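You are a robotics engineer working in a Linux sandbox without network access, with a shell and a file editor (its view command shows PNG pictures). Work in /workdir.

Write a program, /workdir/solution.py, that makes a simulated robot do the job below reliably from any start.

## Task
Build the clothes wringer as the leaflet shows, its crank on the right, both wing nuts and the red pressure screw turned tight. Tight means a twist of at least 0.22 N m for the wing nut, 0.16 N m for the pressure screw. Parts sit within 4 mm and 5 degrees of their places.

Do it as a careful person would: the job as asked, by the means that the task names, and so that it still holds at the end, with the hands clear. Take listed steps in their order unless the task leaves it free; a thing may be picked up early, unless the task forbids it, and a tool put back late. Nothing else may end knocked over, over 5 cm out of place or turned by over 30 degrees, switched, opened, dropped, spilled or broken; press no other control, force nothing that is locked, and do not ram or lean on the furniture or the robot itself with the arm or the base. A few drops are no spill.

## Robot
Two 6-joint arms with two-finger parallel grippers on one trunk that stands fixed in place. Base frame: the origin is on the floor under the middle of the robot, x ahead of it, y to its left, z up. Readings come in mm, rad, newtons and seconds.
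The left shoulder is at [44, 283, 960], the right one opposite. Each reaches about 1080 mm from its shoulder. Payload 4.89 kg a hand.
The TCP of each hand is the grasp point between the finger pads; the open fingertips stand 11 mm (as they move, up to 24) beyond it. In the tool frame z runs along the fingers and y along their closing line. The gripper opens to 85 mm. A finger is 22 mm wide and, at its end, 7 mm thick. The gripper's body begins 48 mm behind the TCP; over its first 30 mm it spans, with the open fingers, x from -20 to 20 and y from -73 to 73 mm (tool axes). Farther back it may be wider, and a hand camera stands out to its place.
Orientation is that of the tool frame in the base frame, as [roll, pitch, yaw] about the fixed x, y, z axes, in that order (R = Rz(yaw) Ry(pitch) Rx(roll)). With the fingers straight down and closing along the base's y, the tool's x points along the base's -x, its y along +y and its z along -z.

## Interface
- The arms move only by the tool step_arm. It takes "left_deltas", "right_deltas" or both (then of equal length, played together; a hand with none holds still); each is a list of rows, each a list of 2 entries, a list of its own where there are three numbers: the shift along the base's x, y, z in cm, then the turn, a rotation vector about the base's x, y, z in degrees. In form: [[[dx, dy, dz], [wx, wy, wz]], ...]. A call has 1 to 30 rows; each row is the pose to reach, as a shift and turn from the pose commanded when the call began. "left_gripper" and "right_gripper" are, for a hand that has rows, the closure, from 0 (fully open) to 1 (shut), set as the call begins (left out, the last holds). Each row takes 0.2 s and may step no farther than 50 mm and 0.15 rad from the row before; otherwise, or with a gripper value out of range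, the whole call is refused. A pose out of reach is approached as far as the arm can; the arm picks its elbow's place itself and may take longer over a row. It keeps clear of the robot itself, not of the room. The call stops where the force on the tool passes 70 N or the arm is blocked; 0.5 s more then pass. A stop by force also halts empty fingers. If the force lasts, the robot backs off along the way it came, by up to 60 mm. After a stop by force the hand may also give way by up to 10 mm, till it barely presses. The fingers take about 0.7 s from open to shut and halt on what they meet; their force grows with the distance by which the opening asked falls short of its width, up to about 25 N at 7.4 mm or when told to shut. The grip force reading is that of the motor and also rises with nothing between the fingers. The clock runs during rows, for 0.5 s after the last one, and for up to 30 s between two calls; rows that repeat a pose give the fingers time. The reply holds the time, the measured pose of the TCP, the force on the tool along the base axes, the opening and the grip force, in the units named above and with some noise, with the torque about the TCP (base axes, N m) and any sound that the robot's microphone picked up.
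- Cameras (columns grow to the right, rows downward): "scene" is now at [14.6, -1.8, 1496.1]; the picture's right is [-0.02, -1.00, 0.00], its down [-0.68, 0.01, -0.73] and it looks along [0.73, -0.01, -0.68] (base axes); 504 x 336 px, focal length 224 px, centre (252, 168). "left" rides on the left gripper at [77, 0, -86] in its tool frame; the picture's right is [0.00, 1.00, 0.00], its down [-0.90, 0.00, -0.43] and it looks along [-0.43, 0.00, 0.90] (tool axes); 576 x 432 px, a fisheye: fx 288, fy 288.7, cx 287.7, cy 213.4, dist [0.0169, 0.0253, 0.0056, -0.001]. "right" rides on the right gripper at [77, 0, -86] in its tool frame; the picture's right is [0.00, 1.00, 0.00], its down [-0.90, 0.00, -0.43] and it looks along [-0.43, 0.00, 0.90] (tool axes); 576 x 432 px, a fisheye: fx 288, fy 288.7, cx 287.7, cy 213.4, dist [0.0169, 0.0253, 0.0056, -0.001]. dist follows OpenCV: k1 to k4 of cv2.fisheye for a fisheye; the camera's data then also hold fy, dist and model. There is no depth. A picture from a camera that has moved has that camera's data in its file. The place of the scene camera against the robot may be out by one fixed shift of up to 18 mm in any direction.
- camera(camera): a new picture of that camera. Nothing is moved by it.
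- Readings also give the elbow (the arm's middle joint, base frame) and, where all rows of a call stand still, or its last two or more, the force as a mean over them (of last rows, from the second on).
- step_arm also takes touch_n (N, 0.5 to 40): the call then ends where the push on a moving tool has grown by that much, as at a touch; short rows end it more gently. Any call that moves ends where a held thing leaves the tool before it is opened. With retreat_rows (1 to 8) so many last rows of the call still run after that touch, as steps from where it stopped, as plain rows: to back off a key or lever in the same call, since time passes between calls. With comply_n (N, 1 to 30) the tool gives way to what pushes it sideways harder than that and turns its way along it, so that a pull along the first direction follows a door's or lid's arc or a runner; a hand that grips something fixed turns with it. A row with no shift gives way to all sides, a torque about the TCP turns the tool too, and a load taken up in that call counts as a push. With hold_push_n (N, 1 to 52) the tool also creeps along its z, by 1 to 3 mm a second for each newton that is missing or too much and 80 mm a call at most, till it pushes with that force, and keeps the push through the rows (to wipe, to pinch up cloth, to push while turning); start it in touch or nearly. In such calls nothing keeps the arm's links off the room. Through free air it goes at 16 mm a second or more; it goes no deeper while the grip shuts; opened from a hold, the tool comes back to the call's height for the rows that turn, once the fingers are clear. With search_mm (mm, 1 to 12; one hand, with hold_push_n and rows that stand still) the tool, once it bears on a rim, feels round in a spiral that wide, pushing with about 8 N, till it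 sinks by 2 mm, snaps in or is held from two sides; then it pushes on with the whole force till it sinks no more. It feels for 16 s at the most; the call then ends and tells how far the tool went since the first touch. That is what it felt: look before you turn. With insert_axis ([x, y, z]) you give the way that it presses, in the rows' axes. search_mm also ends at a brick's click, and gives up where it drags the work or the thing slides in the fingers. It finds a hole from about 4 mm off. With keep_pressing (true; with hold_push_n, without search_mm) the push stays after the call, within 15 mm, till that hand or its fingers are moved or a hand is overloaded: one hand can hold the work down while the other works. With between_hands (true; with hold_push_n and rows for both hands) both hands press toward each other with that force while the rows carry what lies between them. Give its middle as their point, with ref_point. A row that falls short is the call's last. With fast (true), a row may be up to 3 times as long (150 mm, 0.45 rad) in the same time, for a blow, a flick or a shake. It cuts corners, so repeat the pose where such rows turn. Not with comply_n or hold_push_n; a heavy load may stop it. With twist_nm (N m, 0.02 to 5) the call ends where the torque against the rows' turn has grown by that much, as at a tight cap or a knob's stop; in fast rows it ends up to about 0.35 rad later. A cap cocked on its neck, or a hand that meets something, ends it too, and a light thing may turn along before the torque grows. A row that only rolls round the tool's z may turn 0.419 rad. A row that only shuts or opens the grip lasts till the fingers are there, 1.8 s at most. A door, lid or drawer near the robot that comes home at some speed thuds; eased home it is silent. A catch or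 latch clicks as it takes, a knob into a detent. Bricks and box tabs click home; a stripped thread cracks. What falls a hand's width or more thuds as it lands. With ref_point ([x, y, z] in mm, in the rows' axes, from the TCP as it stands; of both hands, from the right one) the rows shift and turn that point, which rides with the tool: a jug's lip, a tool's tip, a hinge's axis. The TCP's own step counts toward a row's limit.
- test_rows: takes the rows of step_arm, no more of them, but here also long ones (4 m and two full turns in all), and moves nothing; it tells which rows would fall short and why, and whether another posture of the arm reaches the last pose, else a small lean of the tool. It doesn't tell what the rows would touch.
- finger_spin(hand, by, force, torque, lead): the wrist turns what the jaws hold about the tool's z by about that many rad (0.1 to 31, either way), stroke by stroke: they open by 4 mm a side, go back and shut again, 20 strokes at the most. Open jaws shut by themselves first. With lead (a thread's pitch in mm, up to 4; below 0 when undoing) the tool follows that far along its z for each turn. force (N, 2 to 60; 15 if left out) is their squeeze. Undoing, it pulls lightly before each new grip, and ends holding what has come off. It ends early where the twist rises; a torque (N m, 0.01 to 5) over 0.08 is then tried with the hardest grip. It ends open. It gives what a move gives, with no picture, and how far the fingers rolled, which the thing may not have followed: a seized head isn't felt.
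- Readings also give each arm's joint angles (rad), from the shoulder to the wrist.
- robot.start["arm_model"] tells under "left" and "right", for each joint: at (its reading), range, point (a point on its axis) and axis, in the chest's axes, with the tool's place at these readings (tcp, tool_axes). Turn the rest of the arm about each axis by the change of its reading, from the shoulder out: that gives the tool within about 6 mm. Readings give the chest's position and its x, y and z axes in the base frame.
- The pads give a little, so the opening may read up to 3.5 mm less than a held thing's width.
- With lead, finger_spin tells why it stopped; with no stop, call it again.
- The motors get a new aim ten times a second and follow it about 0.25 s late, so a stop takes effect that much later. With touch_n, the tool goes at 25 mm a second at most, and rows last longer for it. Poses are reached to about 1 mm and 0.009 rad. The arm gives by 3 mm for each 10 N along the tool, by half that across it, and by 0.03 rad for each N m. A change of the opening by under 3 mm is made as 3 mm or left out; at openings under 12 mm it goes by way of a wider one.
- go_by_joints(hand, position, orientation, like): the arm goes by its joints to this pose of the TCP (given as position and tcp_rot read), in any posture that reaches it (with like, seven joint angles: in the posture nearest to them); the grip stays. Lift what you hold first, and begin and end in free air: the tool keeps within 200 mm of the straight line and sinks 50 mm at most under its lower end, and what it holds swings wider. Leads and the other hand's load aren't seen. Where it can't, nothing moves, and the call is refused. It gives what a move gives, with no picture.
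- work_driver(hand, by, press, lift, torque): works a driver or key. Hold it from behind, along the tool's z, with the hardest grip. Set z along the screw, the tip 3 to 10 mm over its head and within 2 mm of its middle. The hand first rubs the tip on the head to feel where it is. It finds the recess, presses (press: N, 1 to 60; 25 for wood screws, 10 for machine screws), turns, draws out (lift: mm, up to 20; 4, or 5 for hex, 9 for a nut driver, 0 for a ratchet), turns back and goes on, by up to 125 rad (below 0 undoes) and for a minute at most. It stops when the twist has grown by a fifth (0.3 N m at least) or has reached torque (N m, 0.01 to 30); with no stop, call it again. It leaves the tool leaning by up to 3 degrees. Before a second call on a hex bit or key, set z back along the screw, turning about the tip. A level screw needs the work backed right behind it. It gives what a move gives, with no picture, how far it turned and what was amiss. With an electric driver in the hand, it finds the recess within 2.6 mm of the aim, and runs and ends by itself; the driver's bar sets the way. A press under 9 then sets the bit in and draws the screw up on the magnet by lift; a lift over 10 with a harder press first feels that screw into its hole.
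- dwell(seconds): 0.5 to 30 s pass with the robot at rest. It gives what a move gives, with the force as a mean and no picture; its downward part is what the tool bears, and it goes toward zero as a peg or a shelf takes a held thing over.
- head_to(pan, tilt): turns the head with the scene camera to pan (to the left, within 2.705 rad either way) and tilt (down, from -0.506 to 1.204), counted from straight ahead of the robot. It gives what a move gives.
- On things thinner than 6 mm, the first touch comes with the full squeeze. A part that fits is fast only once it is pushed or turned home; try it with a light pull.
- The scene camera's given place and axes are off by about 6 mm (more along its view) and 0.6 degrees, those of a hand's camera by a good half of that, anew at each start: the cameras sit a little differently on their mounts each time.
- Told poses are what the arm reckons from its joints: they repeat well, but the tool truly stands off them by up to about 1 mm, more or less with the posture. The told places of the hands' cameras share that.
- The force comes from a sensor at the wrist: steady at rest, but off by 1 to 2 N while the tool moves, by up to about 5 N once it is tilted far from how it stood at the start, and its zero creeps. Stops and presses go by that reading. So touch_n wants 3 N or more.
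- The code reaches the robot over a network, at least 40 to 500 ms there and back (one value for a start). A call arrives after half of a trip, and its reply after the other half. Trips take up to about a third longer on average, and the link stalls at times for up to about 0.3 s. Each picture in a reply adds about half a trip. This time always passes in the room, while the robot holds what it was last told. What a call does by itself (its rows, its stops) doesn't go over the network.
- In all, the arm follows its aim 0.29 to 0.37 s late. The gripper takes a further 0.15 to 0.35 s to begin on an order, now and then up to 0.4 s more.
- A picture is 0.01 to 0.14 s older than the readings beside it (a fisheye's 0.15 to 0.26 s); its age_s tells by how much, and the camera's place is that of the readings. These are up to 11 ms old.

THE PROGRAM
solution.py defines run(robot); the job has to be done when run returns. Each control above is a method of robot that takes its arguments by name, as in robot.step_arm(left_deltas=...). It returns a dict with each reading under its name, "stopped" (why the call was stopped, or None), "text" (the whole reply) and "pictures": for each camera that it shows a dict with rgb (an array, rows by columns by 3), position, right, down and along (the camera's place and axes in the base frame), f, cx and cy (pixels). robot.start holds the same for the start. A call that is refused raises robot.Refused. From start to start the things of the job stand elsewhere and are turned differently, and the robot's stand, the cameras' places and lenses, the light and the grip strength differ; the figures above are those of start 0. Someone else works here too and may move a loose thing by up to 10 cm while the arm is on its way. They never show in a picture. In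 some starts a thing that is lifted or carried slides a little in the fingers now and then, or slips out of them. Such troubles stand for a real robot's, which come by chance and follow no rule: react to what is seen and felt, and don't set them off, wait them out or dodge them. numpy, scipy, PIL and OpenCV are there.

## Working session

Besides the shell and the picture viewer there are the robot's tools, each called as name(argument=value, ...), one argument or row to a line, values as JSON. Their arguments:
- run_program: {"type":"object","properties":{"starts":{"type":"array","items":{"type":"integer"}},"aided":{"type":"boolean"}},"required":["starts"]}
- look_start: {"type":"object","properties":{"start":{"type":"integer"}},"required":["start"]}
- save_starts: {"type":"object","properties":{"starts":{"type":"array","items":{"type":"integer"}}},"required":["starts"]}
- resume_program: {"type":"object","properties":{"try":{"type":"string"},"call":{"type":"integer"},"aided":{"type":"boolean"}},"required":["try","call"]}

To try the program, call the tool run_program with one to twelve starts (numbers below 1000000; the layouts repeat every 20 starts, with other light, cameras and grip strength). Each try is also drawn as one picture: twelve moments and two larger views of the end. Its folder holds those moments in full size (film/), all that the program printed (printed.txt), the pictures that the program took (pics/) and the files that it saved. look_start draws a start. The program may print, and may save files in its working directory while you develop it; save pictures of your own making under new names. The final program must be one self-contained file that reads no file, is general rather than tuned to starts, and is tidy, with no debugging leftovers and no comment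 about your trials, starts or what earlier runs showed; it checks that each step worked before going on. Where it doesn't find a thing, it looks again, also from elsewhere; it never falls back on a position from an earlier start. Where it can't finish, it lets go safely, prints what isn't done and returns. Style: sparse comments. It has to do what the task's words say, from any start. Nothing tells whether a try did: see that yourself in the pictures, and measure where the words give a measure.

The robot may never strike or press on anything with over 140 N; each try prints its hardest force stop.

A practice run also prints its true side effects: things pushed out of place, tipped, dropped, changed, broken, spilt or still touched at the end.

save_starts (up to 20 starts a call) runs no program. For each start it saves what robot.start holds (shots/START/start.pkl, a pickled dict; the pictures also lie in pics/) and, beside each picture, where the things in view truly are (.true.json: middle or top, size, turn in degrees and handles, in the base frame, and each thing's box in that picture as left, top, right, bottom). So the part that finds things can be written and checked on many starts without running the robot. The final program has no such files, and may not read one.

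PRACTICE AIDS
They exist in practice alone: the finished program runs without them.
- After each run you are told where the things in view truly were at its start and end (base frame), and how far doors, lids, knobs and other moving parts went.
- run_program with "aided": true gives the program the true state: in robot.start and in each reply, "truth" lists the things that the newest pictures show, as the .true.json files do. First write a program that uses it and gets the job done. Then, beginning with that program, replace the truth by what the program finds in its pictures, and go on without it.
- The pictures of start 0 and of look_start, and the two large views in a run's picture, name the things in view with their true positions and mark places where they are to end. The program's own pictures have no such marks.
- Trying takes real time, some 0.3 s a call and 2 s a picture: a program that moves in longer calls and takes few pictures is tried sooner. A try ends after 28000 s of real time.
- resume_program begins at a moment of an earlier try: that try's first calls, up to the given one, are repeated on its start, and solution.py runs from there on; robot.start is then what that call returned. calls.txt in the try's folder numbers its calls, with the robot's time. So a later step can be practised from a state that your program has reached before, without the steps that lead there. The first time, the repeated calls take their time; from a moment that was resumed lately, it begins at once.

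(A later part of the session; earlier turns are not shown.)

```bash
cd /workdir; cat src/h_hands.py
```

```text
# ---------------------------------------------------------------- finding, carrying and seating parts

# The spaces to look at, as ranges in the frame's axes for the left hand, with distance, lean and opening.
BOARD_LOOKS = [(((-200, 60), (170, 380), [0]), 320, 10, OPEN), (((-250, -80), (-40, 200), [0]), 280, 15, OPEN),
               (((-200, 66), (0, 330), (0, 100)), 360, 45, OPEN)]
FRAME_LOOKS = [(((-66, 66), (0, 128), (0, 200)), 300, 55, 50), (((-66, 66), (-60, 128), (0, 180)), 330, 25, 20)]
SEARCH_ORDER = [(CRANK, ROLLER), (PAN,), (SPRING,), (BAR, FEED), (SCREW,), (BRASS,), (WOOD,), (NUT,)]
TOUCH = 4.0


def misfit(kind, T, seat):
    """How far a part is from a seat, in mm and degrees."""
    mm = np.linalg.norm(place(T, kind.painted.middle) - place(seat, kind.painted.middle))
    if kind.painted is RUBBER:
        return mm, min(slope(T[:3, 0], (seat @ twin)[:3, 0]) for twin in kind.twins)
    if kind in (NUT, SCREW):
        return mm, slope(T[:3, 2], seat[:3, 2])
    return mm, min(apart(T, seat @ twin)[1] for twin in kind.twins)


class Fitter(Cell):
    def holder(self):
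        return next((arm for arm in self.arms if arm.load), None)

    def hiders(self, *without):
        return self.bodies(*without) + [(FIXTURES, self.board)]

    def move_frame(self, T):
        for part in self.parts:
            if part.seated:
                part.T = T @ inv(self.frame) @ part.T
        self.frame = T

    def sweep(self, looks):
        views = []
        for arm in self.arms:
            self.park(arm.other)
            own = []
            for ranges, distance, lean, width in [] if arm.load else looks:
                points = place(self.board, box(*ranges) * (1, arm.side, 1))
                own += filter(None, [self.look(arm, points, distance, lean, own[-2:], width=width)])
            views += own
        return views

    def survey(self):
        for x, yaw in ((620, 30), (520, 0), (680, 50)):
            views = []
            for arm in self.arms:
                self.travel(arm, shift(x, arm.side * 230, 1090) @ rz(-arm.side * yaw) @ ry(-20) @ DOWN)
                views.append(self.view(arm))
            frame = find_frame(views)
            if frame.support > 0.35:
                break
        else:
            raise Setback("the frame is nowhere to be seen")
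        self.frame = self.board = frame.T
        views += self.sweep(BOARD_LOOKS[:2] + FRAME_LOOKS[:1] + BOARD_LOOKS[2:] + FRAME_LOOKS[1:])
        frame, mounts = calibrate(self.frame, views)
        for arm in self.arms:
            arm.mount = arm.mount @ mounts[arm.name]
        self.frame, self.board = frame.T, frame.T @ shift(z=-1.2)
        self.parts = [Part(kind) for kind in LEAFLET for _ in kind.seats]
        self.take_stock(views)

    def take_stock(self, views):
        loose = [part for part in self.parts if not part.seated and all(arm.load is not part for arm in self.arms)]
        for part in loose:
            part.T = None
        for kinds in SEARCH_ORDER:
            parts = [part for part in loose if part.kind in kinds]
            found = identify([part.kind for part in parts], views, self.board, self.bodies()) if parts else []
            for part, (score, T) in zip(parts, found):
                part.T = T if score > 0.5 else None
            note("stock", [score for score, _ in found]) if min([1] + [score for score, _ in found]) < 0.8 else None

    def close_look(self, part):
        """Fixes the pose of a lying part from nearby; returns whether it is there."""
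        kind, spot = part.kind, place(part.T, part.kind.painted.middle)
        arm = self.arms[int(place(inv(self.board), spot)[1] < 0)]
        self.park(arm.other)
        points, others, part.views = place(part.T, part.shape.points[::12]), self.hiders(part), []
        for k, lean in enumerate((20, 45, 55, 35)):
            view = self.look(arm, points, 250 if kind.long else 165, lean, part.views, self.hiders(part))
            part.views += filter(None, [view])
            if k > 0 and part.views:
                score, T = max(polish(kind, part.T, part.views, self.board, others),
                               examine(kind, spot, heading(part.T), part.views, self.board, others), key=lambda f: f[0])
                note("close", kind.name, score, apart(T, part.T))
                if score > (0.9 if k < 3 else 0.6):
                    part.T = T
                    return True
                if score < 0.4:
                    break
        return False

    def frame_near(self, points):
        """The frame as a body to be fitted mainly by its edges near these points."""
        away = cdist(place(self.frame, FRAME.points), points).min(1)
        return Body(FRAME, self.frame, (1.5, 1.5, 1, 0.002, 0.002, 0.004), weights=0.02 + np.exp(-(away / 55) ** 2))

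    def check_frame(self, views):
        """Makes sure that the frame still stands where it did, and finds it anew if not."""
        frame = Body(FRAME, self.frame, (3, 3, 1, 0.002, 0.002, 0.02))
        fit([frame], [view.but(play=(0.7, 0.002)) for view in views], self.bodies()[1:], (4, 3, 2, 1.5))
        note("frame", frame.support, frame.count, difference(frame.T, self.frame))
        if frame.count < 300 or (frame.support > 0.4 and apart(frame.T, self.frame)[0] < 2.5 and apart(frame.T, self.frame)[1] < 0.7):
            return True
        self.refind_frame()
        return False

    def refind_frame(self):
        views = self.sweep(FRAME_LOOKS)
        frames = [Body(FRAME, T, (5, 5, 1, 0.002, 0.002, 0.03)) for T in (self.frame, find_frame(views).T)]
        for frame in frames:
            fit([frame], [view.but(play=(0.4, 0.001)) for view in views], self.bodies()[1:], (8, 5, 3, 2, 1.5))
        frame = max(frames, key=lambda body: body.support)
        note("frame anew", frame.support, difference(frame.T, self.frame))
        if frame.support < 0.35:
            raise Setback("the frame is nowhere to be seen")
        self.move_frame(frame.T)

    def measure(self, arm, views, entry=None):
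        """Finds how the part lies in the fingers. With the points of an entry, returns the frame's pose as this arm meets it there."""
        part, others = arm.load, self.bodies(arm.load)
        pad = arm.T @ shift(z=fingertip(arm.width) - 8)

        def fitted(T):
            bodies = [Body(part.shape, T, (2, 0.5, 2, 0.03, 0.08, 0.03), pad)] + ([] if entry is None else [self.frame_near(entry)])
            fit(bodies, [view.but(play=(0.15, 0.0005) if view.name == arm.name else (1, 0.002)) for view in views],
                others[len(bodies) - 1:], (4, 3, 2, 1.5))
            return bodies

        bodies = fitted(part.T)
        if bodies[0].support < 0.6:
            across, tried = np.linspace(-10, 10, 11), []
            shifts = box(across, [0], across) @ pad[:3, :3].T
            for degrees in np.arange(-4, 5) * (2.5 if part.kind.long else 6):
                T = pad @ ry(degrees) @ inv(pad) @ part.T
                scores = match(part.kind, T, views, None, others, shifts) - 0.004 * np.linalg.norm(shifts, axis=1)
                tried.append((scores.max(), shift(*shifts[scores.argmax()]) @ T))
            rivals = [fitted(T) for _, T in sorted(tried, key=lambda t: -t[0])[:2]]
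            bodies = max([bodies] + rivals, key=lambda found: found[0].support + 0.04 * (found is bodies))
        body, frame = bodies[0], bodies[-1]
        note("measure", body.support, body.count, difference(inv(arm.T) @ body.T, arm.grip), body.doubt[:3],
             *([] if entry is None else [frame.support, frame.count, difference(frame.T, self.frame)]), views=views, bodies=bodies)
        if body.support > 0.2:
            part.T, arm.grip = body.T, inv(arm.T) @ body.T
        return frame.T

    def take(self, part, stop):
        """Closes in on the part from the end of the stop's way back, and grips it."""
        arm, tool = stop.arm, part.T @ inv(stop.at) @ stop.tool
        arm.way_out = [shift(*offset) @ tool for offset in stop.back]
        self.line(arm, arm.way_out[0])
        if self.line(arm, tool, touch_n=TOUCH):
            if apart(arm.T, tool)[0] > 3:
                raise Setback("the fingers met something")
            self.line(arm, shift(z=1.5) @ arm.T)
        else:
            self.settle(arm, tool)
        self.jaws(arm, 0)
        note("grip", arm.width, stop.grasp.width, arm.force)
        if not -4 < arm.width - stop.grasp.width < 2.5 or arm.width < 1:
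            self.jaws(arm, stop.opening)
            raise Setback("the fingers missed the part")
        arm.load, arm.grip = part, inv(stop.grasp.T)

    def let_go(self, stop):
        arm = stop.arm
        arm.load, arm.way_out = None, [shift(*offset) @ arm.T for offset in stop.back]
        self.jaws(arm, stop.opening)
        self.withdraw(arm)

    def withdraw(self, arm):
        self.run(arm, arm.way_out, pace=15)
        arm.way_out = []

    def pick(self, part, stop):
        arm = stop.arm
        self.park(arm.other)
        self.travel(arm, shift(*stop.back[-1]) @ stop.tool, stop.opening)
        view, others = self.view(arm).but(play=(0.15, 0.0005)), self.hiders(part)
        alone = refine(part.kind, part.T, [view], others, (3, 2), (1.5, 1.5, 1.5, 0.03, 0.03, 0.03))
        note("pregrasp", alone.support, alone.count, difference(alone.T, part.T), views=[view], bodies=[alone])
        if alone.support < 0.2:
            raise Setback("the part is no longer where it was")
        before = part.T
        part.T = refine(part.kind, part.T, [view] + [v.but(play=(0.7, 0.0015)) for v in part.views], others, (3, 2, 1.5)).T
        stop.at = part.T @ inv(before) @ stop.at if part.kind is not ROLLER else shift(*(part.T - before)[:3, 3]) @ stop.at
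        part.T = stop.at
        self.take(part, stop)
        arm.way_out = [shift(*offset) @ arm.T for offset in stop.way]
        self.withdraw(arm)
        self.measure(arm, [self.view(arm)])

    def hand_over(self, give, take):
        part = give.arm.load
        self.park(take.arm)
        self.travel(give.arm, give.tool)
        self.travel(take.arm, shift(*take.back[-1]) @ take.tool, take.opening)
        self.measure(give.arm, [self.view(give.arm), self.view(take.arm)])
        self.take(part, take)
        take.arm.way_out = []
        self.let_go(give)
        self.measure(take.arm, [self.view(take.arm), self.view(give.arm)])
        self.park(give.arm)

    def put_down(self, stop):
        arm = stop.arm
        self.park(arm.other)
        arm.way_out = [shift(*stop.way[-1]) @ stop.tool]
        self.travel(arm, arm.way_out[0])
        self.line(arm, shift(z=-2.5) @ stop.tool, touch_n=3)
        self.let_go(stop)

    def insert(self, stop, seat):
        """Lowers the held part into its seat, with the other hand's camera looking on."""
        arm, part, kind = stop.arm, stop.arm.load, stop.arm.load.kind
        frame, stance = self.frame, inv(self.frame) @ stop.at
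        entry = place(frame @ shift(*kind.way[0]) @ stance, part.shape.points[::12])
        swept = [arm.cloud([*strung(stop.tool, stop.way, 40), *strung(stop.tool, stop.back, 40)])]

        def tool_at(offset):
            return frame @ shift(*offset) @ stance @ inv(arm.grip)

        def onlooker(unlike):
            hiders = self.bodies(part) + [(hand_shape(round(arm.width)), tool_at(kind.way[0]))]
            view = self.look(arm.other, entry, 260 if kind.long else 170, 65, unlike, hiders, swept)
            return [view] if view else []

        self.park(arm.other)
        self.travel(arm, tool_at(kind.way[-1]))
        views = [self.view(arm)]
        views += onlooker(views)
        if not self.check_frame(views):
            return False
        frame = self.measure(arm, views, entry)
        arm.way_out = [tool_at(kind.way[-1])]
        self.line(arm, tool_at(kind.way[-1]))
        if self.line(arm, tool_at(kind.way[0]), touch_n=TOUCH):
            raise Setback("the part met something over its seat")
        arm.way_out = [tool_at(offset) for offset in kind.way]
        for attempt, aside in enumerate([(0, 0), (0, 0), (0.8, 0), (-0.8, 0), (0, 0.8), (0, -0.8)]):
            if attempt < 2:
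                views = [self.view(arm), self.view(arm.other)]
                frame = self.measure(arm, views + onlooker(views), entry)
            self.settle(arm, tool_at(kind.way[0] + (*aside, 0)))
            self.line(arm, tool_at((*aside, -1.5)), touch_n=TOUCH)
            height = (inv(frame) @ part.T - stance)[2, 3]
            note("descend", height, arm.force, arm.torque)
            if height < 2:
                break
            self.line(arm, tool_at(kind.way[0]), 15)
        else:
            raise Setback("the part does not go in")
        self.let_go(stop)
        return self.confirm(part, seat, [self.view(arm), self.view(arm.other)])

    def confirm(self, part, seat, views):
        """Checks in the pictures that a part sits in its seat."""
        kind, stance = part.kind, inv(self.frame) @ part.T
        guess = min((seat @ T for T, _ in kind.stances if kind.painted is not part.shape or kind is NUT or T[2, 3] == 0),
                    key=lambda T: apart(T, stance)[1] if kind is not CRANK else apart(T, seat)[1])
        body = Body(part.shape, self.frame @ guess, (3, 3, 3, 0.08, 0.08, 0.08))
        frame = self.frame_near(place(body.T, part.shape.points[::12]))
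        fit([body, frame], [view.but(play=(0.7, 0.002)) for view in views], self.bodies(part)[1:], (4, 3, 2, 1.5))
        mm, degrees = misfit(kind, body.T, frame.T @ seat)
        note("confirm", body.support, body.count, mm, degrees, difference(body.T, frame.T @ guess), views=views, bodies=[body, frame])
        part.T, part.seated = self.frame @ inv(frame.T) @ body.T, body.support > 0.2 and mm < 3.8 and degrees < 8
        return part.seated

    def find(self, kind, seat):
        """A loose part of this kind, the handiest for the seat, with its pose fixed."""
        parts = [part for part in self.parts if part.kind is kind and not part.seated]
        for search in range(3):
            known = [part for part in parts if part.T is not None]
            for part in sorted(known, key=lambda p: 300 * len(p.failed) + np.linalg.norm(p.middle - place(self.frame, seat[:3, 3]))):
                if self.close_look(part):
                    return part
                break
            self.take_stock(self.sweep(BOARD_LOOKS))
        raise Setback(f"the {kind.name} is nowhere to be seen")

    def step(self, kind, seat):
        """Brings a part one move nearer to the seat; returns whether it sits there."""
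        arm = self.holder()
        part = arm.load if arm else self.find(kind, seat)
        how, plan = Planner(self, part, self.frame @ seat).plan()
        note("plan", kind.name, how, plan and (plan.cost, plan.first.arm.name, slope(plan.first.tool[:3, 2], -EZ)))
        if plan is None:
            part.failed.append(None)
            raise Setback(f"there is no way to take the {kind.name}")
        if not arm:
            self.pick(part, plan.first)
        elif how == "hand":
            self.hand_over(*plan.then)
        elif how == "board":
            self.put_down(plan.then)
        else:
            return self.insert(plan.then, seat)
        return False

    def recover(self):
        for arm in self.arms:
            if arm.load and arm.width < 1.5:
                arm.load.T, arm.load = None, None
            self.withdraw(arm)

    def mount(self, kind, seat):
        setbacks = 0
        for _ in range(20):
            try:
                if self.step(kind, seat):
                    return
            except Setback as trouble:
                note("setback", str(trouble))
                setbacks += 1
                if setbacks > 3:
                    break
                self.recover()
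        raise Setback(f"the {kind.name} could not be put in")
```

```bash
cd /workdir; cat src/g_plan.py src/i_threads.py
```

```text
# ---------------------------------------------------------------- choosing grasps

Plan = namedtuple("Plan", "cost first then")


def strung(T, offsets, step=14):
    """Poses from T along a run of offsets."""
    knots = np.vstack([np.zeros(3), offsets])
    points = [np.linspace(a, b, int(np.linalg.norm(b - a) / step) + 1, endpoint=False) for a, b in zip(knots, knots[1:])]
    return np.array([shift(*p) @ T for p in np.vstack(points + [knots[-1]])])


def cramped(room):
    return max(0, 5 - room) ** 2 / 8 if room > 0.9 else np.inf


class Stop:
    """An arm with a part in its fingers at the pose at. The part comes or goes by the offsets in way, the open hand
    by those in back. bound is what it costs at the least."""

    def __init__(self, arm, grasp, shape, at, way, obstacles, bound, q, taking):
        self.arm, self.grasp, self.shape, self.at, self.way, self.obstacles = arm, grasp, shape, at, way, obstacles
        self.bound, self.q, self.taking, self.opening, self.back = bound, q, taking, None, None

    @property
    def tool(self):
        return self.at @ self.grasp.T

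    def room(self, qs, width, more=()):
        if qs is None:
            return 0
        return clearance(self.arm.linkage.spheres(qs, hand_spheres(round(width))), self.obstacles + list(more), 5).min()

    @cached_property
    def cost(self):
        width, along, best = self.grasp.width, self.arm.linkage.along, np.inf
        if self.room(self.q, width + 2) < 0.9:
            return best
        qs = along(strung(self.tool, self.way))
        loaded = self.room(qs, width)
        if loaded < 0.9:
            return best
        straight = -45 * self.tool[:3, 2]
        for back in ([self.way[-1][2] * EZ], [straight, straight + 30 * EZ]):
            out = along(strung(self.tool, back))
            for gap in (8, 5, 3) if out is not None else ():
                extra = (8 - gap) ** 2 / (16 if self.taking else 80)
                if extra < best:
                    room = min(loaded, self.room(out, width + 2 * gap), self.room(out, width + 2 * gap, [(self.shape, self.at)]) + 1)
                    if extra + cramped(room) < best:
                        best, self.opening, self.back = extra + cramped(room), width + 2 * gap, back
        return self.bound + best + strain(qs).max() - strain(self.q)


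def cheapest(stops, limit=np.inf):
    best = None
    for stop in stops:
        if stop.bound >= limit:
            break
        if stop.cost < limit:
            best, limit = stop, stop.cost
    return best


class Planner:
    """Finds how a part gets to its seat: in one go, from hand to hand, or by way of the board."""

    def __init__(self, cell, part, seat):
        self.cell, self.part, self.kind, self.obstacles = cell, part, part.kind, cell.obstacles(part)
        holder = next((arm for arm in cell.arms if arm.load is part), None)
        self.grasps = {arm: list(part.kind.grasps) for arm in cell.arms}
        if holder:
            held = Grasp(inv(holder.grip), holder.width, 0)
            self.grasps[holder].append(held)
            self.starts = {(holder, id(held)): [Stop(holder, held, part.shape, part.T, None, [], 0, holder.q, True)]}
            self.starts[holder, id(held)][0].cost = 0
        else:
            rolls = range(0, 360, 15) if self.kind is ROLLER else [0]
            self.starts = self.stops([(part.T @ rx(roll), 0) for roll in rolls], self.lift(), True)
        stances = [(seat @ T, cost) for T, cost in self.kind.stances]
        self.ends = self.stops(stances, self.kind.way @ cell.frame[:3, :3].T, False)

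    def lift(self):
        x, y, z = place(inv(self.cell.frame), self.part.middle)
        return rises(max(55, 240 - z) if abs(x) < 40 and abs(y) < 140 else 55)

    def stops(self, poses, way, taking):
        """The stops within reach for the part at these poses, by arm and grasp, the cheapest first."""
        stops = {}
        for arm, grasps in self.grasps.items():
            tools = np.array([T for T, _ in poses])[:, None] @ np.array([grasp.T for grasp in grasps])
            qs = arm.linkage.joints(tools)
            bounds = np.array([[cost] for _, cost in poses]) + strain(qs) + 0 * arm.linkage.joints(shift(*way[-1]) @ tools)[..., 0]
            bounds[tools[..., 2, 2] > 0.3] = np.nan
            obstacles = self.obstacles + [arm.other.parked]
            for i, k in zip(*np.unravel_index(np.argsort(bounds, None)[:np.isfinite(bounds).sum()], bounds.shape)):
                stop = Stop(arm, grasps[k], self.kind.shape, poses[i][0], way, obstacles, bounds[i, k], qs[i, k], taking)
                stops.setdefault((arm, id(grasps[k])), []).append(stop)
        return stops

    @staticmethod
    def direct(starts, ends, limit=9.0):
        bound = lambda key: starts[key][0].grasp.cost + starts[key][0].bound + ends[key][0].bound
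        best = None
        for key in sorted(starts.keys() & ends.keys(), key=bound):
            own = starts[key][0].grasp.cost
            if bound(key) >= limit:
                break
            first = cheapest(starts[key], limit - own - ends[key][0].bound)
            then = first and cheapest(ends[key], limit - own - first.cost)
            if then:
                cost = own + first.cost + then.cost + 0.15 * np.abs(first.q - then.q).max()
                if cost < limit:
                    best, limit = Plan(cost, first, then), cost - 0.2
        return best

    def by_handover(self, limit):
        """The plan's second entry is the pair of stops in the air."""
        core = np.array([(0, 0, 5, 16), (0, 0, -50, 30), (0, 0, -105, 42), (0, 0, -170, 45), (0, 0, -240, 50), (82, 0, -97, 22)])
        best, tries = None, 0
        for giver in self.cell.arms:
            groups = [[stops for (arm, _), stops in table.items() if arm is who]
                      for table, who in ((self.starts, giver), (self.ends, giver.other))]
            groups = [sorted(group, key=lambda stops: stops[0].grasp.cost + stops[0].bound)[:700] for group in groups]
            if not all(groups):
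                continue
            a, b = (carried([stops[0].grasp.T for stops in group], core) for group in groups)
            gaps = (cdist(a[..., :3].reshape(-1, 3), b[..., :3].reshape(-1, 3)).reshape(len(a), 6, len(b), 6)
                    - core[:, 3, None, None] - core[:, 3]).min((1, 3))
            bounds = np.add.outer(*([stops[0].grasp.cost + stops[0].bound for stops in group] for group in groups))
            bounds += np.where(gaps > 8, np.maximum(30 - gaps, 0) / 20, np.inf)
            chosen = lru_cache(None)(lambda side, k: cheapest(groups[side][k], 6))
            for i, j in zip(*np.unravel_index(np.argsort(bounds, None), bounds.shape)):
                if bounds[i, j] >= limit or tries > 400:
                    break
                first, last = chosen(0, i), chosen(0, i) and chosen(1, j)
                if last:
                    cost = bounds[i, j] + first.cost - groups[0][i][0].bound + last.cost - groups[1][j][0].bound
                    tries += cost < limit
                    meeting = cost < limit and self.meeting(first, last, limit - cost)
                    if meeting:
                        best, limit = Plan(cost + meeting[0], first, meeting[1:]), cost + meeting[0] - 0.5
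        return best

    @cached_property
    def air(self):
        return np.array([self.cell.board @ shift(x, y, z) @ rz(yaw) @ rx(roll) @ shift(*-self.kind.painted.middle)
                         for x, y, z in box([-160], (-90, 0, 90), (110, 170, 250))
                         for yaw in range(0, 360, 30) for roll in range(0, 360, 30)])

    def meeting(self, first, last, limit):
        """Where in the air the part can pass from the first stop's grasp to the last one's."""
        pair = first, last
        qs = [stop.arm.linkage.joints(self.air @ stop.grasp.T, -0.1) for stop in pair]
        costs = (sum(strain(q) + 0.1 * np.abs(q - stop.q).max(1) for q, stop in zip(qs, pair))
                 + (self.air[:, 2, 3] - self.air[:, 2, 3].min()) / 200)
        for k in np.argsort(costs)[:12]:
            if not costs[k] < limit:
                break
            at, stops, sweeps = self.air[k], [], []
            for stop, q in zip(pair, qs):
                stops.append(Stop(stop.arm, stop.grasp, stop.shape, at, None, [], 0, q[k], True))
                stops[-1].opening, stops[-1].back = stop.grasp.width + 16, [-60 * stops[-1].tool[:3, 2]]
                out = stop.arm.linkage.along(strung(stops[-1].tool, stops[-1].back, 35))
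                if out is not None:
                    sweeps.append(stop.arm.linkage.spheres(out, hand_spheres(round(stops[-1].opening))))
            solid = self.obstacles + [(LAYER, self.cell.board)]
            if (len(sweeps) == 2 and clearance(carried(at, first.shape.spheres), solid, 20)[0] >= 20
                    and all(clearance(sweep, solid).min() >= 15 and clearance(sweep, [(first.shape, at)], 2).min() > 1.5
                            and clearance(sweep, [(Cloud(other[0]), np.eye(4))], 7).min() >= 7
                            for sweep, other in zip(sweeps, sweeps[::-1]))):
                return costs[k], *stops
        return None

    def clearings(self):
        """Free places on the board, the handiest first."""
        board, size = self.cell.board, min(np.linalg.norm(self.kind.shape.half), 40)
        spots = place(board, box(np.arange(-200, -90, 12), np.arange(-330, 331, 12), [14]))
        solid = [(FIXTURES, board)] + self.cell.bodies(self.part)
        room = clearance(np.c_[spots, np.zeros(len(spots))][:, None], solid, size + 45)
        costs, chosen = (size + 45 - room) / 12 + np.abs(spots[:, 1]) / 200 + spots[:, 0] / 150, []
        for k in np.argsort(costs):
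            if room[k] > size + 10 and all(np.linalg.norm(spots[k] - spot) > 70 for spot in chosen):
                chosen.append(spots[k])
        return chosen[:3]

    def by_board(self, limit):
        """The plan's second entry is the stop that puts the part down."""
        best, board, count = None, self.cell.board, 0
        rests = sorted(self.kind.rests, key=lambda rest: slope(rest[2, :3]))
        rests = [rest @ twin for rest in rests for twin in (self.kind.twins if slope(rest[2, :3]) > 1 else UPRIGHT)]
        for rest, (rank, spot) in itertools.product(rests, enumerate(self.clearings())):
            for yaw in range(0, 360 if slope(rest[2, :3]) > 1 else 180, 30):
                stops = self.stops([(resting(self.kind, rz(yaw) @ rest, spot, board), 0)], rises(55), True)
                first = self.direct(self.starts, stops, limit)
                onward = first and self.direct(stops, self.ends, limit - first.cost)
                cost = first.cost + (onward.cost if onward else 9 + slope(rest[2, :3]) / 45) if first else np.inf
                if cost < limit:
                    best, limit = Plan(cost, first.first, first.then), cost - 0.3
                count += best is not None
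                if count > 14 and limit < 9:
                    return best
        return best

    def plan(self):
        """Returns the name of the best way and its plan."""
        plans = {"seat": self.direct(self.starts, self.ends)}
        limit = plans["seat"].cost - 3 if plans["seat"] else 16
        if limit > 2:
            plans["hand" if self.kind.long else "board"] = (self.by_handover if self.kind.long else self.by_board)(limit)
        return next(((name, plan) for name, plan in reversed(plans.items()) if plan), (None, None))


# ---------------------------------------------------------------- turning nuts and the screw

NOTCH = 7.5


class Builder(Fitter):
    def read_wings(self, part, seat, views):
        """Finds a nut's or screw's heading and height on its thread; returns how far it has sunk, or None."""
        kind, others = part.kind, self.bodies(part)
        shifts, tried, found = rises(*np.arange(-16, 3, 1.0)), [], []
        for yaw in range(0, 180, 8):
            T = self.frame @ seat @ rz(yaw)
            scores = match(kind, T, views, None, others, shifts)
            tried.append((scores.max(), shift(*shifts[scores.argmax()]) @ T))
        for _, T in sorted(tried, key=lambda t: -t[0])[:4]:
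            body = Body(kind.shape, T, (1.5, 1.5, 2, 0.02, 0.02, 0.15))
            fit([body], [view.but(play=(0.4, 0.001)) for view in views], others, (3, 2, 1.5))
            found.append(body)
        body = max(found, key=lambda b: b.support)
        note("wings", body.support, body.count, difference(inv(self.frame) @ body.T, seat), views=views, bodies=[body])
        if body.support < 0.25:
            return None
        part.T = body.T
        return (seat - inv(self.frame) @ body.T)[2, 3]

    def swing(self, part, seat, lengths=(24, 12)):
        """The arm, its hold on the part's axis, and the headings between which it can best swing that hold."""
        thread, best = part.kind.thread, (np.inf,)
        axis = shift(*part.T[:2, 3], (self.frame @ seat)[2, 3] + thread.level)
        hand = hand_spheres(thread.span + 14)
        for arm, lean, flip in itertools.product(self.arms, (0, 15, 30, 45, 60, 75), (0, 180)):
            hold = shift(z=6) @ ry(-lean) @ DOWN @ shift(-5 * (lean > 0), 0, 6 - fingertip(thread.core)) @ rz(flip)
            tools = np.array([axis @ rz(-NOTCH * k) @ hold for k in range(48)])
            qs = arm.linkage.joints(tools)
            costs = strain(qs) + 0 * arm.linkage.joints(shift(z=45) @ tools)[:, 0]
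            within = np.isfinite(costs)
            rooms = clearance(arm.linkage.spheres(qs[within], hand), self.obstacles(part) + [arm.other.parked], 2) if within.any() else 0
            costs[within] += np.where(rooms > 0.9, 0, np.inf)
            for length, first in itertools.product(lengths, range(48)):
                run = (first + np.arange(length + 1)) % 48
                cost = costs[run].max() + 12 / length + np.abs(np.diff(qs[run], axis=0)).max() + np.abs(qs[run, 5]).max() / 10
                if cost < best[0] and np.abs(np.diff(qs[run], axis=0)).max() < 0.4:
                    best = cost, arm, axis, hold, -NOTCH * first, NOTCH * length
        if best[0] == np.inf:
            raise Setback(f"there is no way to turn the {part.kind.name}")
        note("swing", best[0], best[1].name, slope(best[3][:3, 2], -EZ), best[4:])
        return best[1:]
```

```bash
cd /workdir; cat src/e_kinds.py src/b_shapes.py
```

```text
# ---------------------------------------------------------------- the kinds of parts

Grasp = namedtuple("Grasp", "T width cost")
Thread = namedtuple("Thread", "core span level pitch tight")
UPRIGHT = [np.eye(4)]
EITHER_WAY = [np.eye(4), rz(180)]
ANY_SIDE = [np.eye(4), rx(180), rx(90), ry(90)]
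RUBBER = Shape([rod(0, [(-78, 19), (78, 19)])], 50)
HANDLE = Shape([box((-25, 25), (-6, 6), (39.5, 51.5)), rod(2, [(35, 9), (53, 9)])], 50)


class Kind:
    """rests: the attitudes in which it lies. twins: poses in its own axes that leave it looking the same.
    holds: the ways to pinch it. stances: the poses about its seat in which it may be let go, with their costs.
    way: the offsets from the seat by which it comes in, the nearest first."""

    def __init__(self, name, shape, colour, rests=UPRIGHT, seats=(), twins=EITHER_WAY, painted=None, holds=(),
                 stances=((np.eye(4), 0),), way=(), thread=None):
        self.name, self.shape, self.colour, self.rests, self.seats, self.twins = name, shape, colour, rests, seats, twins
        self.painted, self.holds, self.way, self.thread = painted or shape, holds, np.array(way, float), thread
        self.stances = [(T @ twin, cost) for T, cost in stances for twin in twins]
        self.long = shape.half.max() > 50

    @cached_property
    def grasps(self):
        grasps = []
        for hold in self.holds:
            some = list(pinches(*hold))
            hands = carried([grasp.T for grasp in some], hand_spheres(round(some[0].width) + 5))
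            grasps += itertools.compress(some, clearance(hands, [(self.shape, np.eye(4))], 2) > 1.2)
        return grasps


def pinches(closing, width, spots, depths, asides=(0,), cost=0.0):
    """Grasps from all round the closing axis. spots: x, y, z and cost; depths: how far the fingertips pass them."""
    z = unit(np.cross(closing, EY if closing[0] else EX))
    for lean, flip in itertools.product(range(0, 360, 15), (0, 180)):
        R = turn(closing, lean) @ pose(R=np.c_[np.cross(closing, z), closing, z]) @ rz(flip)
        for spot, depth, aside in itertools.product(spots, depths, asides):
            yield Grasp(shift(*spot[:3]) @ R @ shift(aside, 0, depth - fingertip(width)), width,
                        cost + spot[3] + (max(depths) - depth) / 8 + abs(aside) / 12 + 0.5 * abs(np.sin(np.radians(2 * lean))))


def spread_along(y, z, reach, balance=0):
    return [(x, y, z, abs(x - balance) / 30) for x in np.linspace(-reach, reach, 7)]


def rocked(half_width, rolls, rises):
    return [(shift(z=rise + half_width * abs(np.sin(np.radians(roll)))) @ rx(roll), (roll / 12) ** 2 + rise / 4)
            for roll in rolls for rise in rises]


def bearing_holds(z):
    spot, depths, asides = [(0, 0, z, 0)], (-5, -2, 1, 4, 8), (-7, 0, 7)
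    return [(EX, 25.2, spot, depths, asides), (EY, 25.7, spot, depths[2:], asides, 1), (EZ, 2 * z, spot, depths[2:], asides, 1)]


def rises(*heights):
    return np.outer(heights, EZ)


ANY_YAW = [(rz(yaw), 0) for yaw in range(0, 180, 15)]
STAND = Kind("frame", FRAME, None)
PAN = Kind("drip pan", pan_shape(), "slate", seats=[shift(z=20) @ rz(90)],
           holds=[(EY, 57.5, spread_along(0, 14.5, 66), (4.5, 6.5, 9))], stances=rocked(26.5, (0, -8, 8, -15, 15), (0, 3)),
           way=[(0, 0, 14), (-90, 0, 105)])
WOOD = Kind("wooden bearing", bearing_shape(0, 11.8, 17.9, 22, 5.45, 9.9), "walnut", ANY_SIDE,
            [shift(0, s * POST_Y, SLOT_FLOOR) @ rz(90) for s in (1, -1)], holds=bearing_holds(11), way=rises(113, 155))
CRANK = Kind("crank roller", roller_shape(True), "white", [rx(-90), rx(90)], [shift(z=86) @ rz(-90)], UPRIGHT, RUBBER,
             [(rx(roll)[:3, 1], 38, spread_along(0, 0, 60, 25)[1:], (5, 12)) for roll in range(0, 180, 20)],
             [(rx(roll), (roll / 40) ** 2) for roll in range(-90, 91, 10)], rises(101, 145))
ROLLER = Kind("plain roller", roller_shape(False), "white", seats=[shift(z=124) @ rz(90)], painted=RUBBER,
              holds=[(EY, 38, spread_along(0, 0, 60), (5, 12))], stances=[(rx(roll), 0) for roll in range(0, 360, 15)],
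              way=rises(63, 107))
BRASS = Kind("brass bearing", bearing_shape(28, 10.2, 3.9, 0, 6, 9.4), "brass", ANY_SIDE,
             [shift(0, s * POST_Y, 118) @ rz(90) for s in (1, -1)], holds=bearing_holds(14), way=rises(65, 107))
SPRING = Kind("leaf spring", spring_shape(), "navy", [np.eye(4), rx(90)], [shift(z=146) @ rz(90)],
              holds=[(EY, 14.8, [(0, 0, 19.7, 0)], (5, 10)), (EZ, 7.5, [(0, 0, 19.7, 0)], (4, 9)),
                     (EY, 13.4, [(s * x, 0, z, x / 25) for x, z in ((30, 18), (48, 15), (66, 10)) for s in (1, -1)], (4, 8))],
              stances=rocked(12, (0, -10, 10, -20, 20), (0,)), way=rises(37, 80))
BAR = Kind("top bar", bar_shape(), "pale", [np.eye(4), rx(180)], [shift(z=POST_TOP) @ rz(90)],
           holds=[(EY, 48, spread_along(0, 10, 84), (3, 7, 11)), (EZ, 20, spread_along(0, 10, 75), (-12, -8, -2))],
           way=rises(38, 60))
NUT = Kind("wing nut", nut_shape(), "steel", [rx(115), np.eye(4), rx(90), rx(160)],
           [shift(-s * STUD_X, s * POST_Y, STUD_TOP - 6) for s in (1, -1)],
           holds=[(EX, 38, [(0, 0, 13, 0)], (2.5, 3.3, 4.2, 7), (-7.5, -6, 0, 6, 7.5), 1), (EY, 4, [(0, 0, 16, 0)], (3, 5, 14), (-6, 0, 6))],
           stances=ANY_YAW, way=rises(10, 35), thread=Thread(15, 38, -5, 1.0, 0.22))
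SCREW = Kind("pressure screw", screw_shape(), "red", [rx(90), np.eye(4)], [shift(z=POST_TOP + 1)], painted=HANDLE,
             holds=[(EX, 50, [(0, 0, 45.5, 0)], (3, 5, 8), (-6, 0, 6), 1), (EY, 18, [(0, 0, 45, 0)], (5, 9))],
             stances=ANY_YAW, way=rises(23, 50), thread=Thread(18, 50, 29, 1.5, 0.16))
FEED = Kind("feed board", feed_shape(), "pale", [np.eye(4), rx(-165), rx(90)], [shift(-46.3, 0, 94) @ rz(-90)], UPRIGHT,
            holds=[(EY, 45.4, spread_along(-0.3, 4.4, 84), (2.5, 5, 8)), (EY, 10.5, spread_along(-17.7, 15, 93), (2, 4.5), (0,), 0.5),
                   (unit((0, 10.5, 20.4)), 23, spread_along(-17.7, 10.2, 75), (5, 9), (0,), 0.5)],
            way=[(0, 0, 22), (-40, 0, 40)])
LEAFLET = [PAN, WOOD, CRANK, ROLLER, BRASS, SPRING, BAR, NUT, SCREW, FEED]


# ---------------------------------------------------------------- the wringer, its parts and the hand
# Frame axes: origin under the middle of the base, x away from the robot, y to the left.
# Long parts lie along their own x; a bearing's x is its axle, a nut's or screw's x runs through its wings.

POST_Y, POST_TOP, STUD_X, STUD_TOP, PEG_X, PEG_TOP, SLOT_FLOOR = 110, 178, 14, 212, -42, 112, 70
BOARD_THICKNESS, BOARD_FRONT = 9, -225


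def frame_shape():
    faces = (POST_Y - 8, POST_Y + 8)
    prong = prism([(8, SLOT_FLOOR), (19.3, SLOT_FLOOR), (19.3, POST_TOP), (10, POST_TOP), (8, 174)], 1, faces)
    post = [prism([(-56, 20), (56, 20), (56, 25.5), (19.3, 50), (-19.3, 50), (-56, 25.5)], 1, faces),
            box((-19.3, 19.3), faces, (50, SLOT_FLOOR)), *mirrored(0, prong),
            prism([(-19.3, 64), (-19.3, 94), (-66.5, 94), (-66.5, 88)], 1, faces),
            rod(2, [(94, 4), (PEG_TOP - 2, 4), (PEG_TOP, 2.5)], (PEG_X, POST_Y), 12)]
    studs = [rod(2, [(POST_TOP, 3), (STUD_TOP - 2, 3), (STUD_TOP, 2)], (-s * STUD_X, s * POST_Y), 12) for s in (1, -1)]
    ribs = mirrored(0, box((31, 37), (-68, 68), (20, 24)))
    return Shape([box((-66, 66), (-128, 128), (0, 20)), *mirrored(1, *post), *ribs, *studs], 4)


def bearing_shape(back, groove, chamfer, mouth, half_groove, half_mouth):
    horn = [(half_groove, groove), (12.85, groove), (12.85, mouth), (half_mouth, mouth), (half_groove, chamfer)]
    flange = [box((8.8, 12.6), (-12.85, 12.85), (back, groove)), *mirrored(1, prism(horn, 0, (8.8, 12.6)))]
    walls = mirrored(1, box((-8.8, 8.8), (half_groove, 6.9), (groove, mouth)))
    return Shape([box((-8.8, 8.8), (-6.9, 6.9), (back, groove)), *walls, *mirrored(0, *flange)], 1.5)


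def roller_shape(crank):
    solids = [rod(0, [(-78.2, 17), (-76.2, 19), (76.2, 19), (78.2, 17)], sides=32),
              rod(0, [(-94.5, 7.3), (94.5, 7.3)], sides=16),
              rod(0, [(-126, 4.2), (131 if crank else 126, 4.2)], sides=12)]
    if crank:
        solids += [box((131, 139), (-9, 9), (-70, 9)),
                   rod(0, [(139, 5.5), (171, 11), (181, 10), (185, 7)], (0, -62), 16)]
    return Shape(solids, 4)


def spring_shape():
    arch = [(0, 17.2), (24, 16.1), (48, 12.7), (100, 0), (120, 0)]
    leaves = [prism([a, b, (b[0], b[1] + t), (a[0], a[1] + t)], 1, (-6.7, 6.7))
              for a, b, t in zip(arch, arch[1:], (6, 6, 3, 3))]
    return Shape(mirrored(0, *leaves, box((120, 128), (-12, 12), (0, 3)))
                 + [box((-7.5, 7.5), (-7.4, 7.4), (16, 23.5))], 3)


def bar_shape():
    holes = [(s * POST_Y, s * STUD_X, z, 3.75, up) for s in (1, -1) for z, up in ((0, -1), (20, 1))]
    return Shape([box((-128, 128), (-24, 24), (0, 20))], 4, holes + [(0, 0, 20, 12, 1), (0, 0, 20, 5.5, 1)])


def feed_shape():
    holes = [(s * POST_Y, 4.3, z, 4.7, up) for s in (1, -1) for z, up in ((0, -1), (8.7, 1))]
    return Shape([box((-125.5, 125.5), (-23, 22.4), (0, 8.7)), box((-125.5, 125.5), (-23, -12.5), (8.7, 20.4))], 4, holes)


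def pan_shape():
    arc = np.radians([0, 30, 60, 90])
    outline = [(a * (x - 6 + 6 * np.cos(t)), b * (y - 6 + 6 * np.sin(t)), z)
               for x, y, z in ((98.7, 28.6, 15), (96, 26.5, 0)) for a in (1, -1) for b in (1, -1) for t in arc]
    return Shape([np.array(outline)], 4)


def nut_shape():
    wing = [(5.5, 2.1), (7.8, 2.1), (19.1, 10.9), (18.7, 15.8), (17.75, 19.8), (12.7, 21.1), (9.7, 18.5), (5.9, 8.55)]
    return Shape([rod(2, [(0, 7.5), (8.3, 7.5)], sides=16), *mirrored(0, prism(wing, 1, (-2, 2)))], 1.5,
                 [(0, 0, 0, 3.2, -1), (0, 0, 8.3, 3.2, 1)])


def screw_shape():
    ball = rod(0, [(3 * np.sin(a), 3 * np.cos(a)) for a in np.radians([-75, -45, -15, 15, 45, 75])], sides=12)
    handle = (box((-22.1, 22.1), (-3, 3), (42.5, 48.5))[:, None] + ball).reshape(-1, 3)
    return Shape([rod(2, [(0, 4.2), (1, 4.8), (35, 4.8)], sides=12), rod(2, [(35, 8.8), (52.4, 8.8)], sides=16),
                  handle[ConvexHull(handle).vertices]], 2)


def fixtures_shape():
    """The rests, cradles, block and pegs of the parts board."""
    rests = [box((x - 4, x + 4), (y - 21, y + 21), (0, 7)) for x in (-26, -155) for y in (195, -347)]
    cradles = [box((x + d - 5, x + d + 5), (y - 14, y + 14), (0, 26))
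               for x, y in ((-86, 274), (-90, -205)) for d in (-86, 86)]
    pegs = [box((-182.3, -177.7), (y - 2.3, y + 2.3), (0, 8)) for y in (20, -40)]
    return Shape([*rests, *cradles, *pegs, box((40, 60), (-252, -242), (0, 15)),
                  box((-195, -165), (-125, -95), (0, 40))], 4)


FRAME = frame_shape()
FIXTURES = fixtures_shape()
BOARD = Shape([box((BOARD_FRONT, 105), (-390, 390), (-BOARD_THICKNESS, 0))], 8)
TABLE = Shape([box((-290, 600), (-1100, 700), (-70, -BOARD_THICKNESS))], 2000)
KEEP_OUT = Shape([box((112, 600), (-1100, -60), (-10, 135)), box((175, 600), (-1100, 500), (-10, 275))], 2000)
LAYER = Shape([box((-280, 130), (-480, 480), (-BOARD_THICKNESS, 30))], 2000)
TRUNK = Shape([box((-300, 50), (-90, 90), (0, 1600)), box((-300, 190), (-520, 520), (0, 860))], 2000)


def fingertip(width):
    """How far beyond the TCP the fingertips stand at this opening."""
    return np.sqrt(57.5 ** 2 - (width / 2 - 5.7) ** 2) - 33


def pads_shape(width):
    a, t = width / 2, fingertip(width)
    outline = [(s * (5 + 6 * np.cos(k)), t - 6 + 6 * np.sin(k)) for s in (1, -1) for k in np.linspace(0, np.pi / 2, 5)]
    outline += [(11, t - 37.5), (-11, t - 37.5)]
    rubber = prism(np.multiply(outline, (0.98, 1)), 1, (a, a + 1.4))
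    return Shape(mirrored(1, rubber, prism(outline, 1, (a + 1.4, a + 6.5))), 2)


@lru_cache(None)
def hand_shape(width):
    """What a hand hides from a camera."""
    a, t = width / 2, fingertip(width)
    finger = [box((-12, 12), (a - 0.5, a + 7.5), (t - 38, t + 1)),
              prism([(a + 6, t - 6), (a + 12, t - 7), (a + 16, t - 36), (a + 6, t - 38)], 0, (-9, 9)),
              prism([(a, t - 44), (a + 8, t - 37), (a + 33, t - 45), (70, -75), (62, -95), (6, -80)], 0, (-21, 21))]
    return Shape(mirrored(1, *finger) + [box((-22, 22), (-30, 30), (-100, -47)),
                                         rod(2, [(-300, 39), (-98, 39)], sides=8)], 2000)


def beads(a, b, radius, spacing=1.0):
    count = int(np.linalg.norm(np.subtract(a, b)) / (radius * spacing)) + 2
    return np.c_[np.linspace(a, b, count), np.full(count, radius)]


@lru_cache(None)
def hand_spheres(width):
    a, t = width / 2, fingertip(width)
    swing = np.arcsin(np.clip((a - 5.7) / 57.5, -1, 1))
    knuckle = (30.6 + 31.7 * np.cos(0.6 - swing), -83 + 31.7 * np.sin(0.6 - swing))
    finger = [beads((x, a + 3.25, t - start), (x, a + 3.25, t - 34), 3.25, 1.7)
              for x, start in ((-7.6, 5), (-2.7, 3.25), (2.7, 3.25), (7.6, 5))]
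    finger += [beads((x, a + 7.5, t - 11), (x, a + 10, t - 36), 4, 1.6) for x in (-4, 4)]
    for x in (-1, 0, 1):
        finger += [beads((8 * x, a + 7, t - 44), (13 * x, 12.7, -77), 7, 1.5),
                   beads((8 * x, a + 25, t - 50), (13 * x, *knuckle), 7.5, 1.5),
                   beads((8 * x, a + 12, t - 44), (8 * x, a + 18, t - 46), 7)[1:2]]
    finger = np.vstack(finger)
    ring = [(25 * np.cos(k), 25 * np.sin(k), -113, 15) for k in np.arange(8) * np.pi / 4]
    palm = [(x, y, z, 12) for x in (-9, 9) for y, z in ((-12, -60), (0, -59), (12, -60), (-32, -82), (32, -82))]
    camera = [(82, 0, -97, 19), (58, 0, -111, 12), (-37, 0, -92, 20), (-37, 0, -106, 20), (0, 0, -85, 24)]
    return np.vstack([finger, finger * (1, -1, 1, 1), ring, palm, camera, beads((0, 0, -135), (0, 0, -262), 41, 0.7)])
```

```bash
cd /workdir; cat dev/main.py mk.sh build.py dev/x5.py dev/lg.sh
```

```text
import pickle,time,traceback,base64
STATE=None
STOP_AT=99
LOG=[];SHOTS=[];CALLS=[0,0.0]
def fmt(x):
    if isinstance(x,(float,np.floating)): return '%.2f'%x
    if isinstance(x,np.ndarray) and x.shape==(6,): x=x*[1,1,1,57.3,57.3,57.3]
    if isinstance(x,(np.ndarray,tuple,list)): return '('+' '.join('%.1f'%v if isinstance(v,(float,np.floating)) else str(v) for v in x)+')'
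    return str(x)
SHAPES={id(k.shape):k.name for k in LEAFLET+[STAND]}
def note(*a,views=(),bodies=()):
    line='%d %.0fs '%tuple(CALLS)+' '.join(map(fmt,a))
    if views:
        line+=' #%d'%len(SHOTS)
        SHOTS.append(dict(views=[{k:(cv2.imencode('.jpg',x,[1,93])[1] if k=='rgb' else [(None,T) for _,T in x] if k=='blockers' else x) for k,x in vars(v).items() if k not in('tensor','flow','clear','likely')} for v in views],bodies=[(SHAPES[id(b.shape)],b.T) for b in bodies]))
    LOG.append(line)
    open('log.txt','w').write('\n'.join(LOG)+'\n')
def snapshot(job,k):
    return dict(k=k,call=CALLS[0],time=CALLS[1],frame=job.frame,board=job.board,mounts=[a.mount for a in job.arms],parts=[(p.kind.name,p.T,p.seated) for p in job.parts])
class Counted:
    def __init__(s,robot): s.r=robot; s.start=robot.start; s.Refused=robot.Refused
    def __getattr__(s,name):
        def call(**k):
            CALLS[0]+=1; r=getattr(s.r,name)(**k); CALLS[1]=float(r.get('time',CALLS[1])); s.last=r
            if r.get('stopped') and 'as much as' not in r['stopped'] or 'sound' in r['text'].lower() or 'heard' in r['text'].lower(): note('  reply',name,r.get('stopped'),[l for l in r['text'].split('\n') if 'sound' in l.lower() or 'heard' in l.lower()])
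            return r
        return call
def run(robot):
    job=Builder(Counted(robot)); states=[]; steps=[(kind,seat) for kind in LEAFLET for seat in kind.seats]; k=0
    try:
        if STATE:
            S=min(pickle.loads(base64.b64decode(STATE)),key=lambda S:abs(S['time']-robot.start['time'])); job.S=S; KN={x.name:x for x in LEAFLET}; job.frame,job.board,k=S['frame'],S['board'],S['k']; CALLS[0]=S['call']
            for a,m in zip(job.arms,S['mounts']): a.mount=m
            for name,T,seated in S['parts']:
                p=Part(KN[name]); p.T,p.seated=T,seated; job.parts.append(p)
        else: job.survey()
        while True:
            states.append(snapshot(job,k))
            if k>=min(len(steps),STOP_AT): break
            note('=== step',k,steps[k][0].name); job.mount(*steps[k]); k+=1
        if 'experiment' in globals(): experiment(job)
    except Exception as e:
        note('FAILED',traceback.format_exc()[-700:] if not isinstance(e,Setback) else str(e)); print(LOG[-1][-300:])
    print('reached step',k,'time',CALLS[1],'setbacks',sum('setback' in l for l in LOG))
    pickle.dump(states,open('states.pkl','wb')); pickle.dump(SHOTS,open('shots.pkl','wb'))
python3 /workdir/build.py "$@"
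# usage: build.py [stop_at] [run:step ...] [experiment.py]  -> solution.py (development build)
import sys,glob,pickle,base64,os,re,numpy as np
src=''.join(open(f).read() for f in sorted(glob.glob('/workdir/src/*.py'))); open('/workdir/tmp/k.py','w').write(src+'\ndef note(*a,**k): pass\n')
m=open('/workdir/dev/main.py').read(); SS=[]
for a in sys.argv[1:]:
    if a.isdigit(): m=m.replace('STOP_AT=99','STOP_AT='+a)
    elif a.endswith('.py'): m+='\n'+open(a).read()
    else:
        r,k=a.split(':'); S=[s for s in pickle.load(open(f'/workdir/runs/{r}/states.pkl','rb')) if str(s['k'])==k][-1]
        calls=[l.split() for l in open(f'/workdir/runs/{r}/calls.txt') if l[0].isdigit() or l.strip()[:1].isdigit()]
        if 'time' in S: c=min(calls[::-1],key=lambda c:abs(float(c[1])-S['time']))
        else: c=[c for c in calls if int(c[0])==S['call']][0]; S['time']=float(c[1])
        S['run']=r; SS.append(S); print('resume',r,'call',c,S['call'])
if SS: m=m.replace('STATE=None','STATE=%r'%base64.b64encode(pickle.dumps(SS,4)))
open('/workdir/solution.py','w').write(src+m)
def experiment(job):
    R=job.robot
    def say(*a): note(*a); print(LOG[-1][:330])
    def tr(arm,name,at):
        job.view(arm); ts=[t for t in R.last.get('truth',[]) if t['name']==name]
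        if not ts: return '?'
        t=min(ts,key=lambda t:np.linalg.norm(np.subtract(t['centre'],at))); return '%d,%d,%d/%d'%(*t['centre'],t['yaw'])
    kind,seat,lengths=SCREW,SCREW.seats[0],(12,)
    job.mount(kind,seat); S=job.frame@seat; th=kind.thread
    part=[p for p in job.parts if p.kind is kind][0]; pts=place(S,kind.shape.points[::12])
    arm,axis,hold,top,length=job.swing(part,seat,lengths); arm=job.arms[1]; top=-112.5; hold=shift(z=6)@DOWN@shift(0,0,6-fingertip(18));  hold=min([hold,hold@rz(180)],key=lambda H:np.nan_to_num(np.abs(arm.linkage.joints([axis@rz(top-k)@H for k in (0,45,90)])[:,5]).max(),nan=9)); job.park(arm.other); wide=th.span+14
    at=lambda h,z=0: shift(z=z)@axis@rz(h)@hold
    job.travel(arm,at(top-length/2,45),wide); vs=[job.view(arm)]
    vs+=filter(None,[job.look(arm.other,pts,170,65,vs,job.bodies(part),[arm.cloud([at(top-k,z) for k in np.linspace(0,length,7) for z in (0,45)])])])
    sunk=job.read_wings(part,seat,vs); axis[:2,3]=part.T[:2,3]; end=top-length; h=end+(heading(part.T)-end)%length
    def arc(a,b,step=8,lead=0,**o):
        n=int(abs(a-b)/step)+1; return job.follow(arm,[at(x,lead*(x-a)/360) for x in np.linspace(a,b,n+1)[1:]]+[at(b,lead*(b-a)/360)]*2,**o)
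    job.travel(arm,at(h,45),wide); job.line(arm,at(h),touch_n=4); F0,M0=arm.force.copy(),arm.torque.copy(); say(arm.name,slope(hold[:3,2],-EZ),top,axis[:3,3])
    def lg(tag,h): note(tag,difference(arm.T,at(h)),arm.force-F0,'%.2f'%(arm.torque-M0)[2],'%.1f'%arm.width)
    for k in range(17):
        job.jaws(arm,0); lg('shut',h); arc(h,end,lead=2,twist_nm=0.12); lg('turn',end); k%8 or note(tr(arm.other,kind.name,S[:3,3]),arm.q*1)
        job.jaws(arm,wide); lg('open',end); arc(end,top,16,fast=True); h=top; lg('back',h)
#!/bin/bash
# lg.sh run [pattern]: short log
grep -E "${2:-===|setback|reply|FAILED|anew|stock|descend|confirm}" /workdir/runs/$1/log.txt | sed -E 's/^([0-9]+) [0-9]+s /\1 /; s/the commanded pose is now the measured one//; s/step_arm stopped in //; s/-0\.0/0/g; s/ 0\.0/ 0/g' | cut -c1-${3:-110}
```

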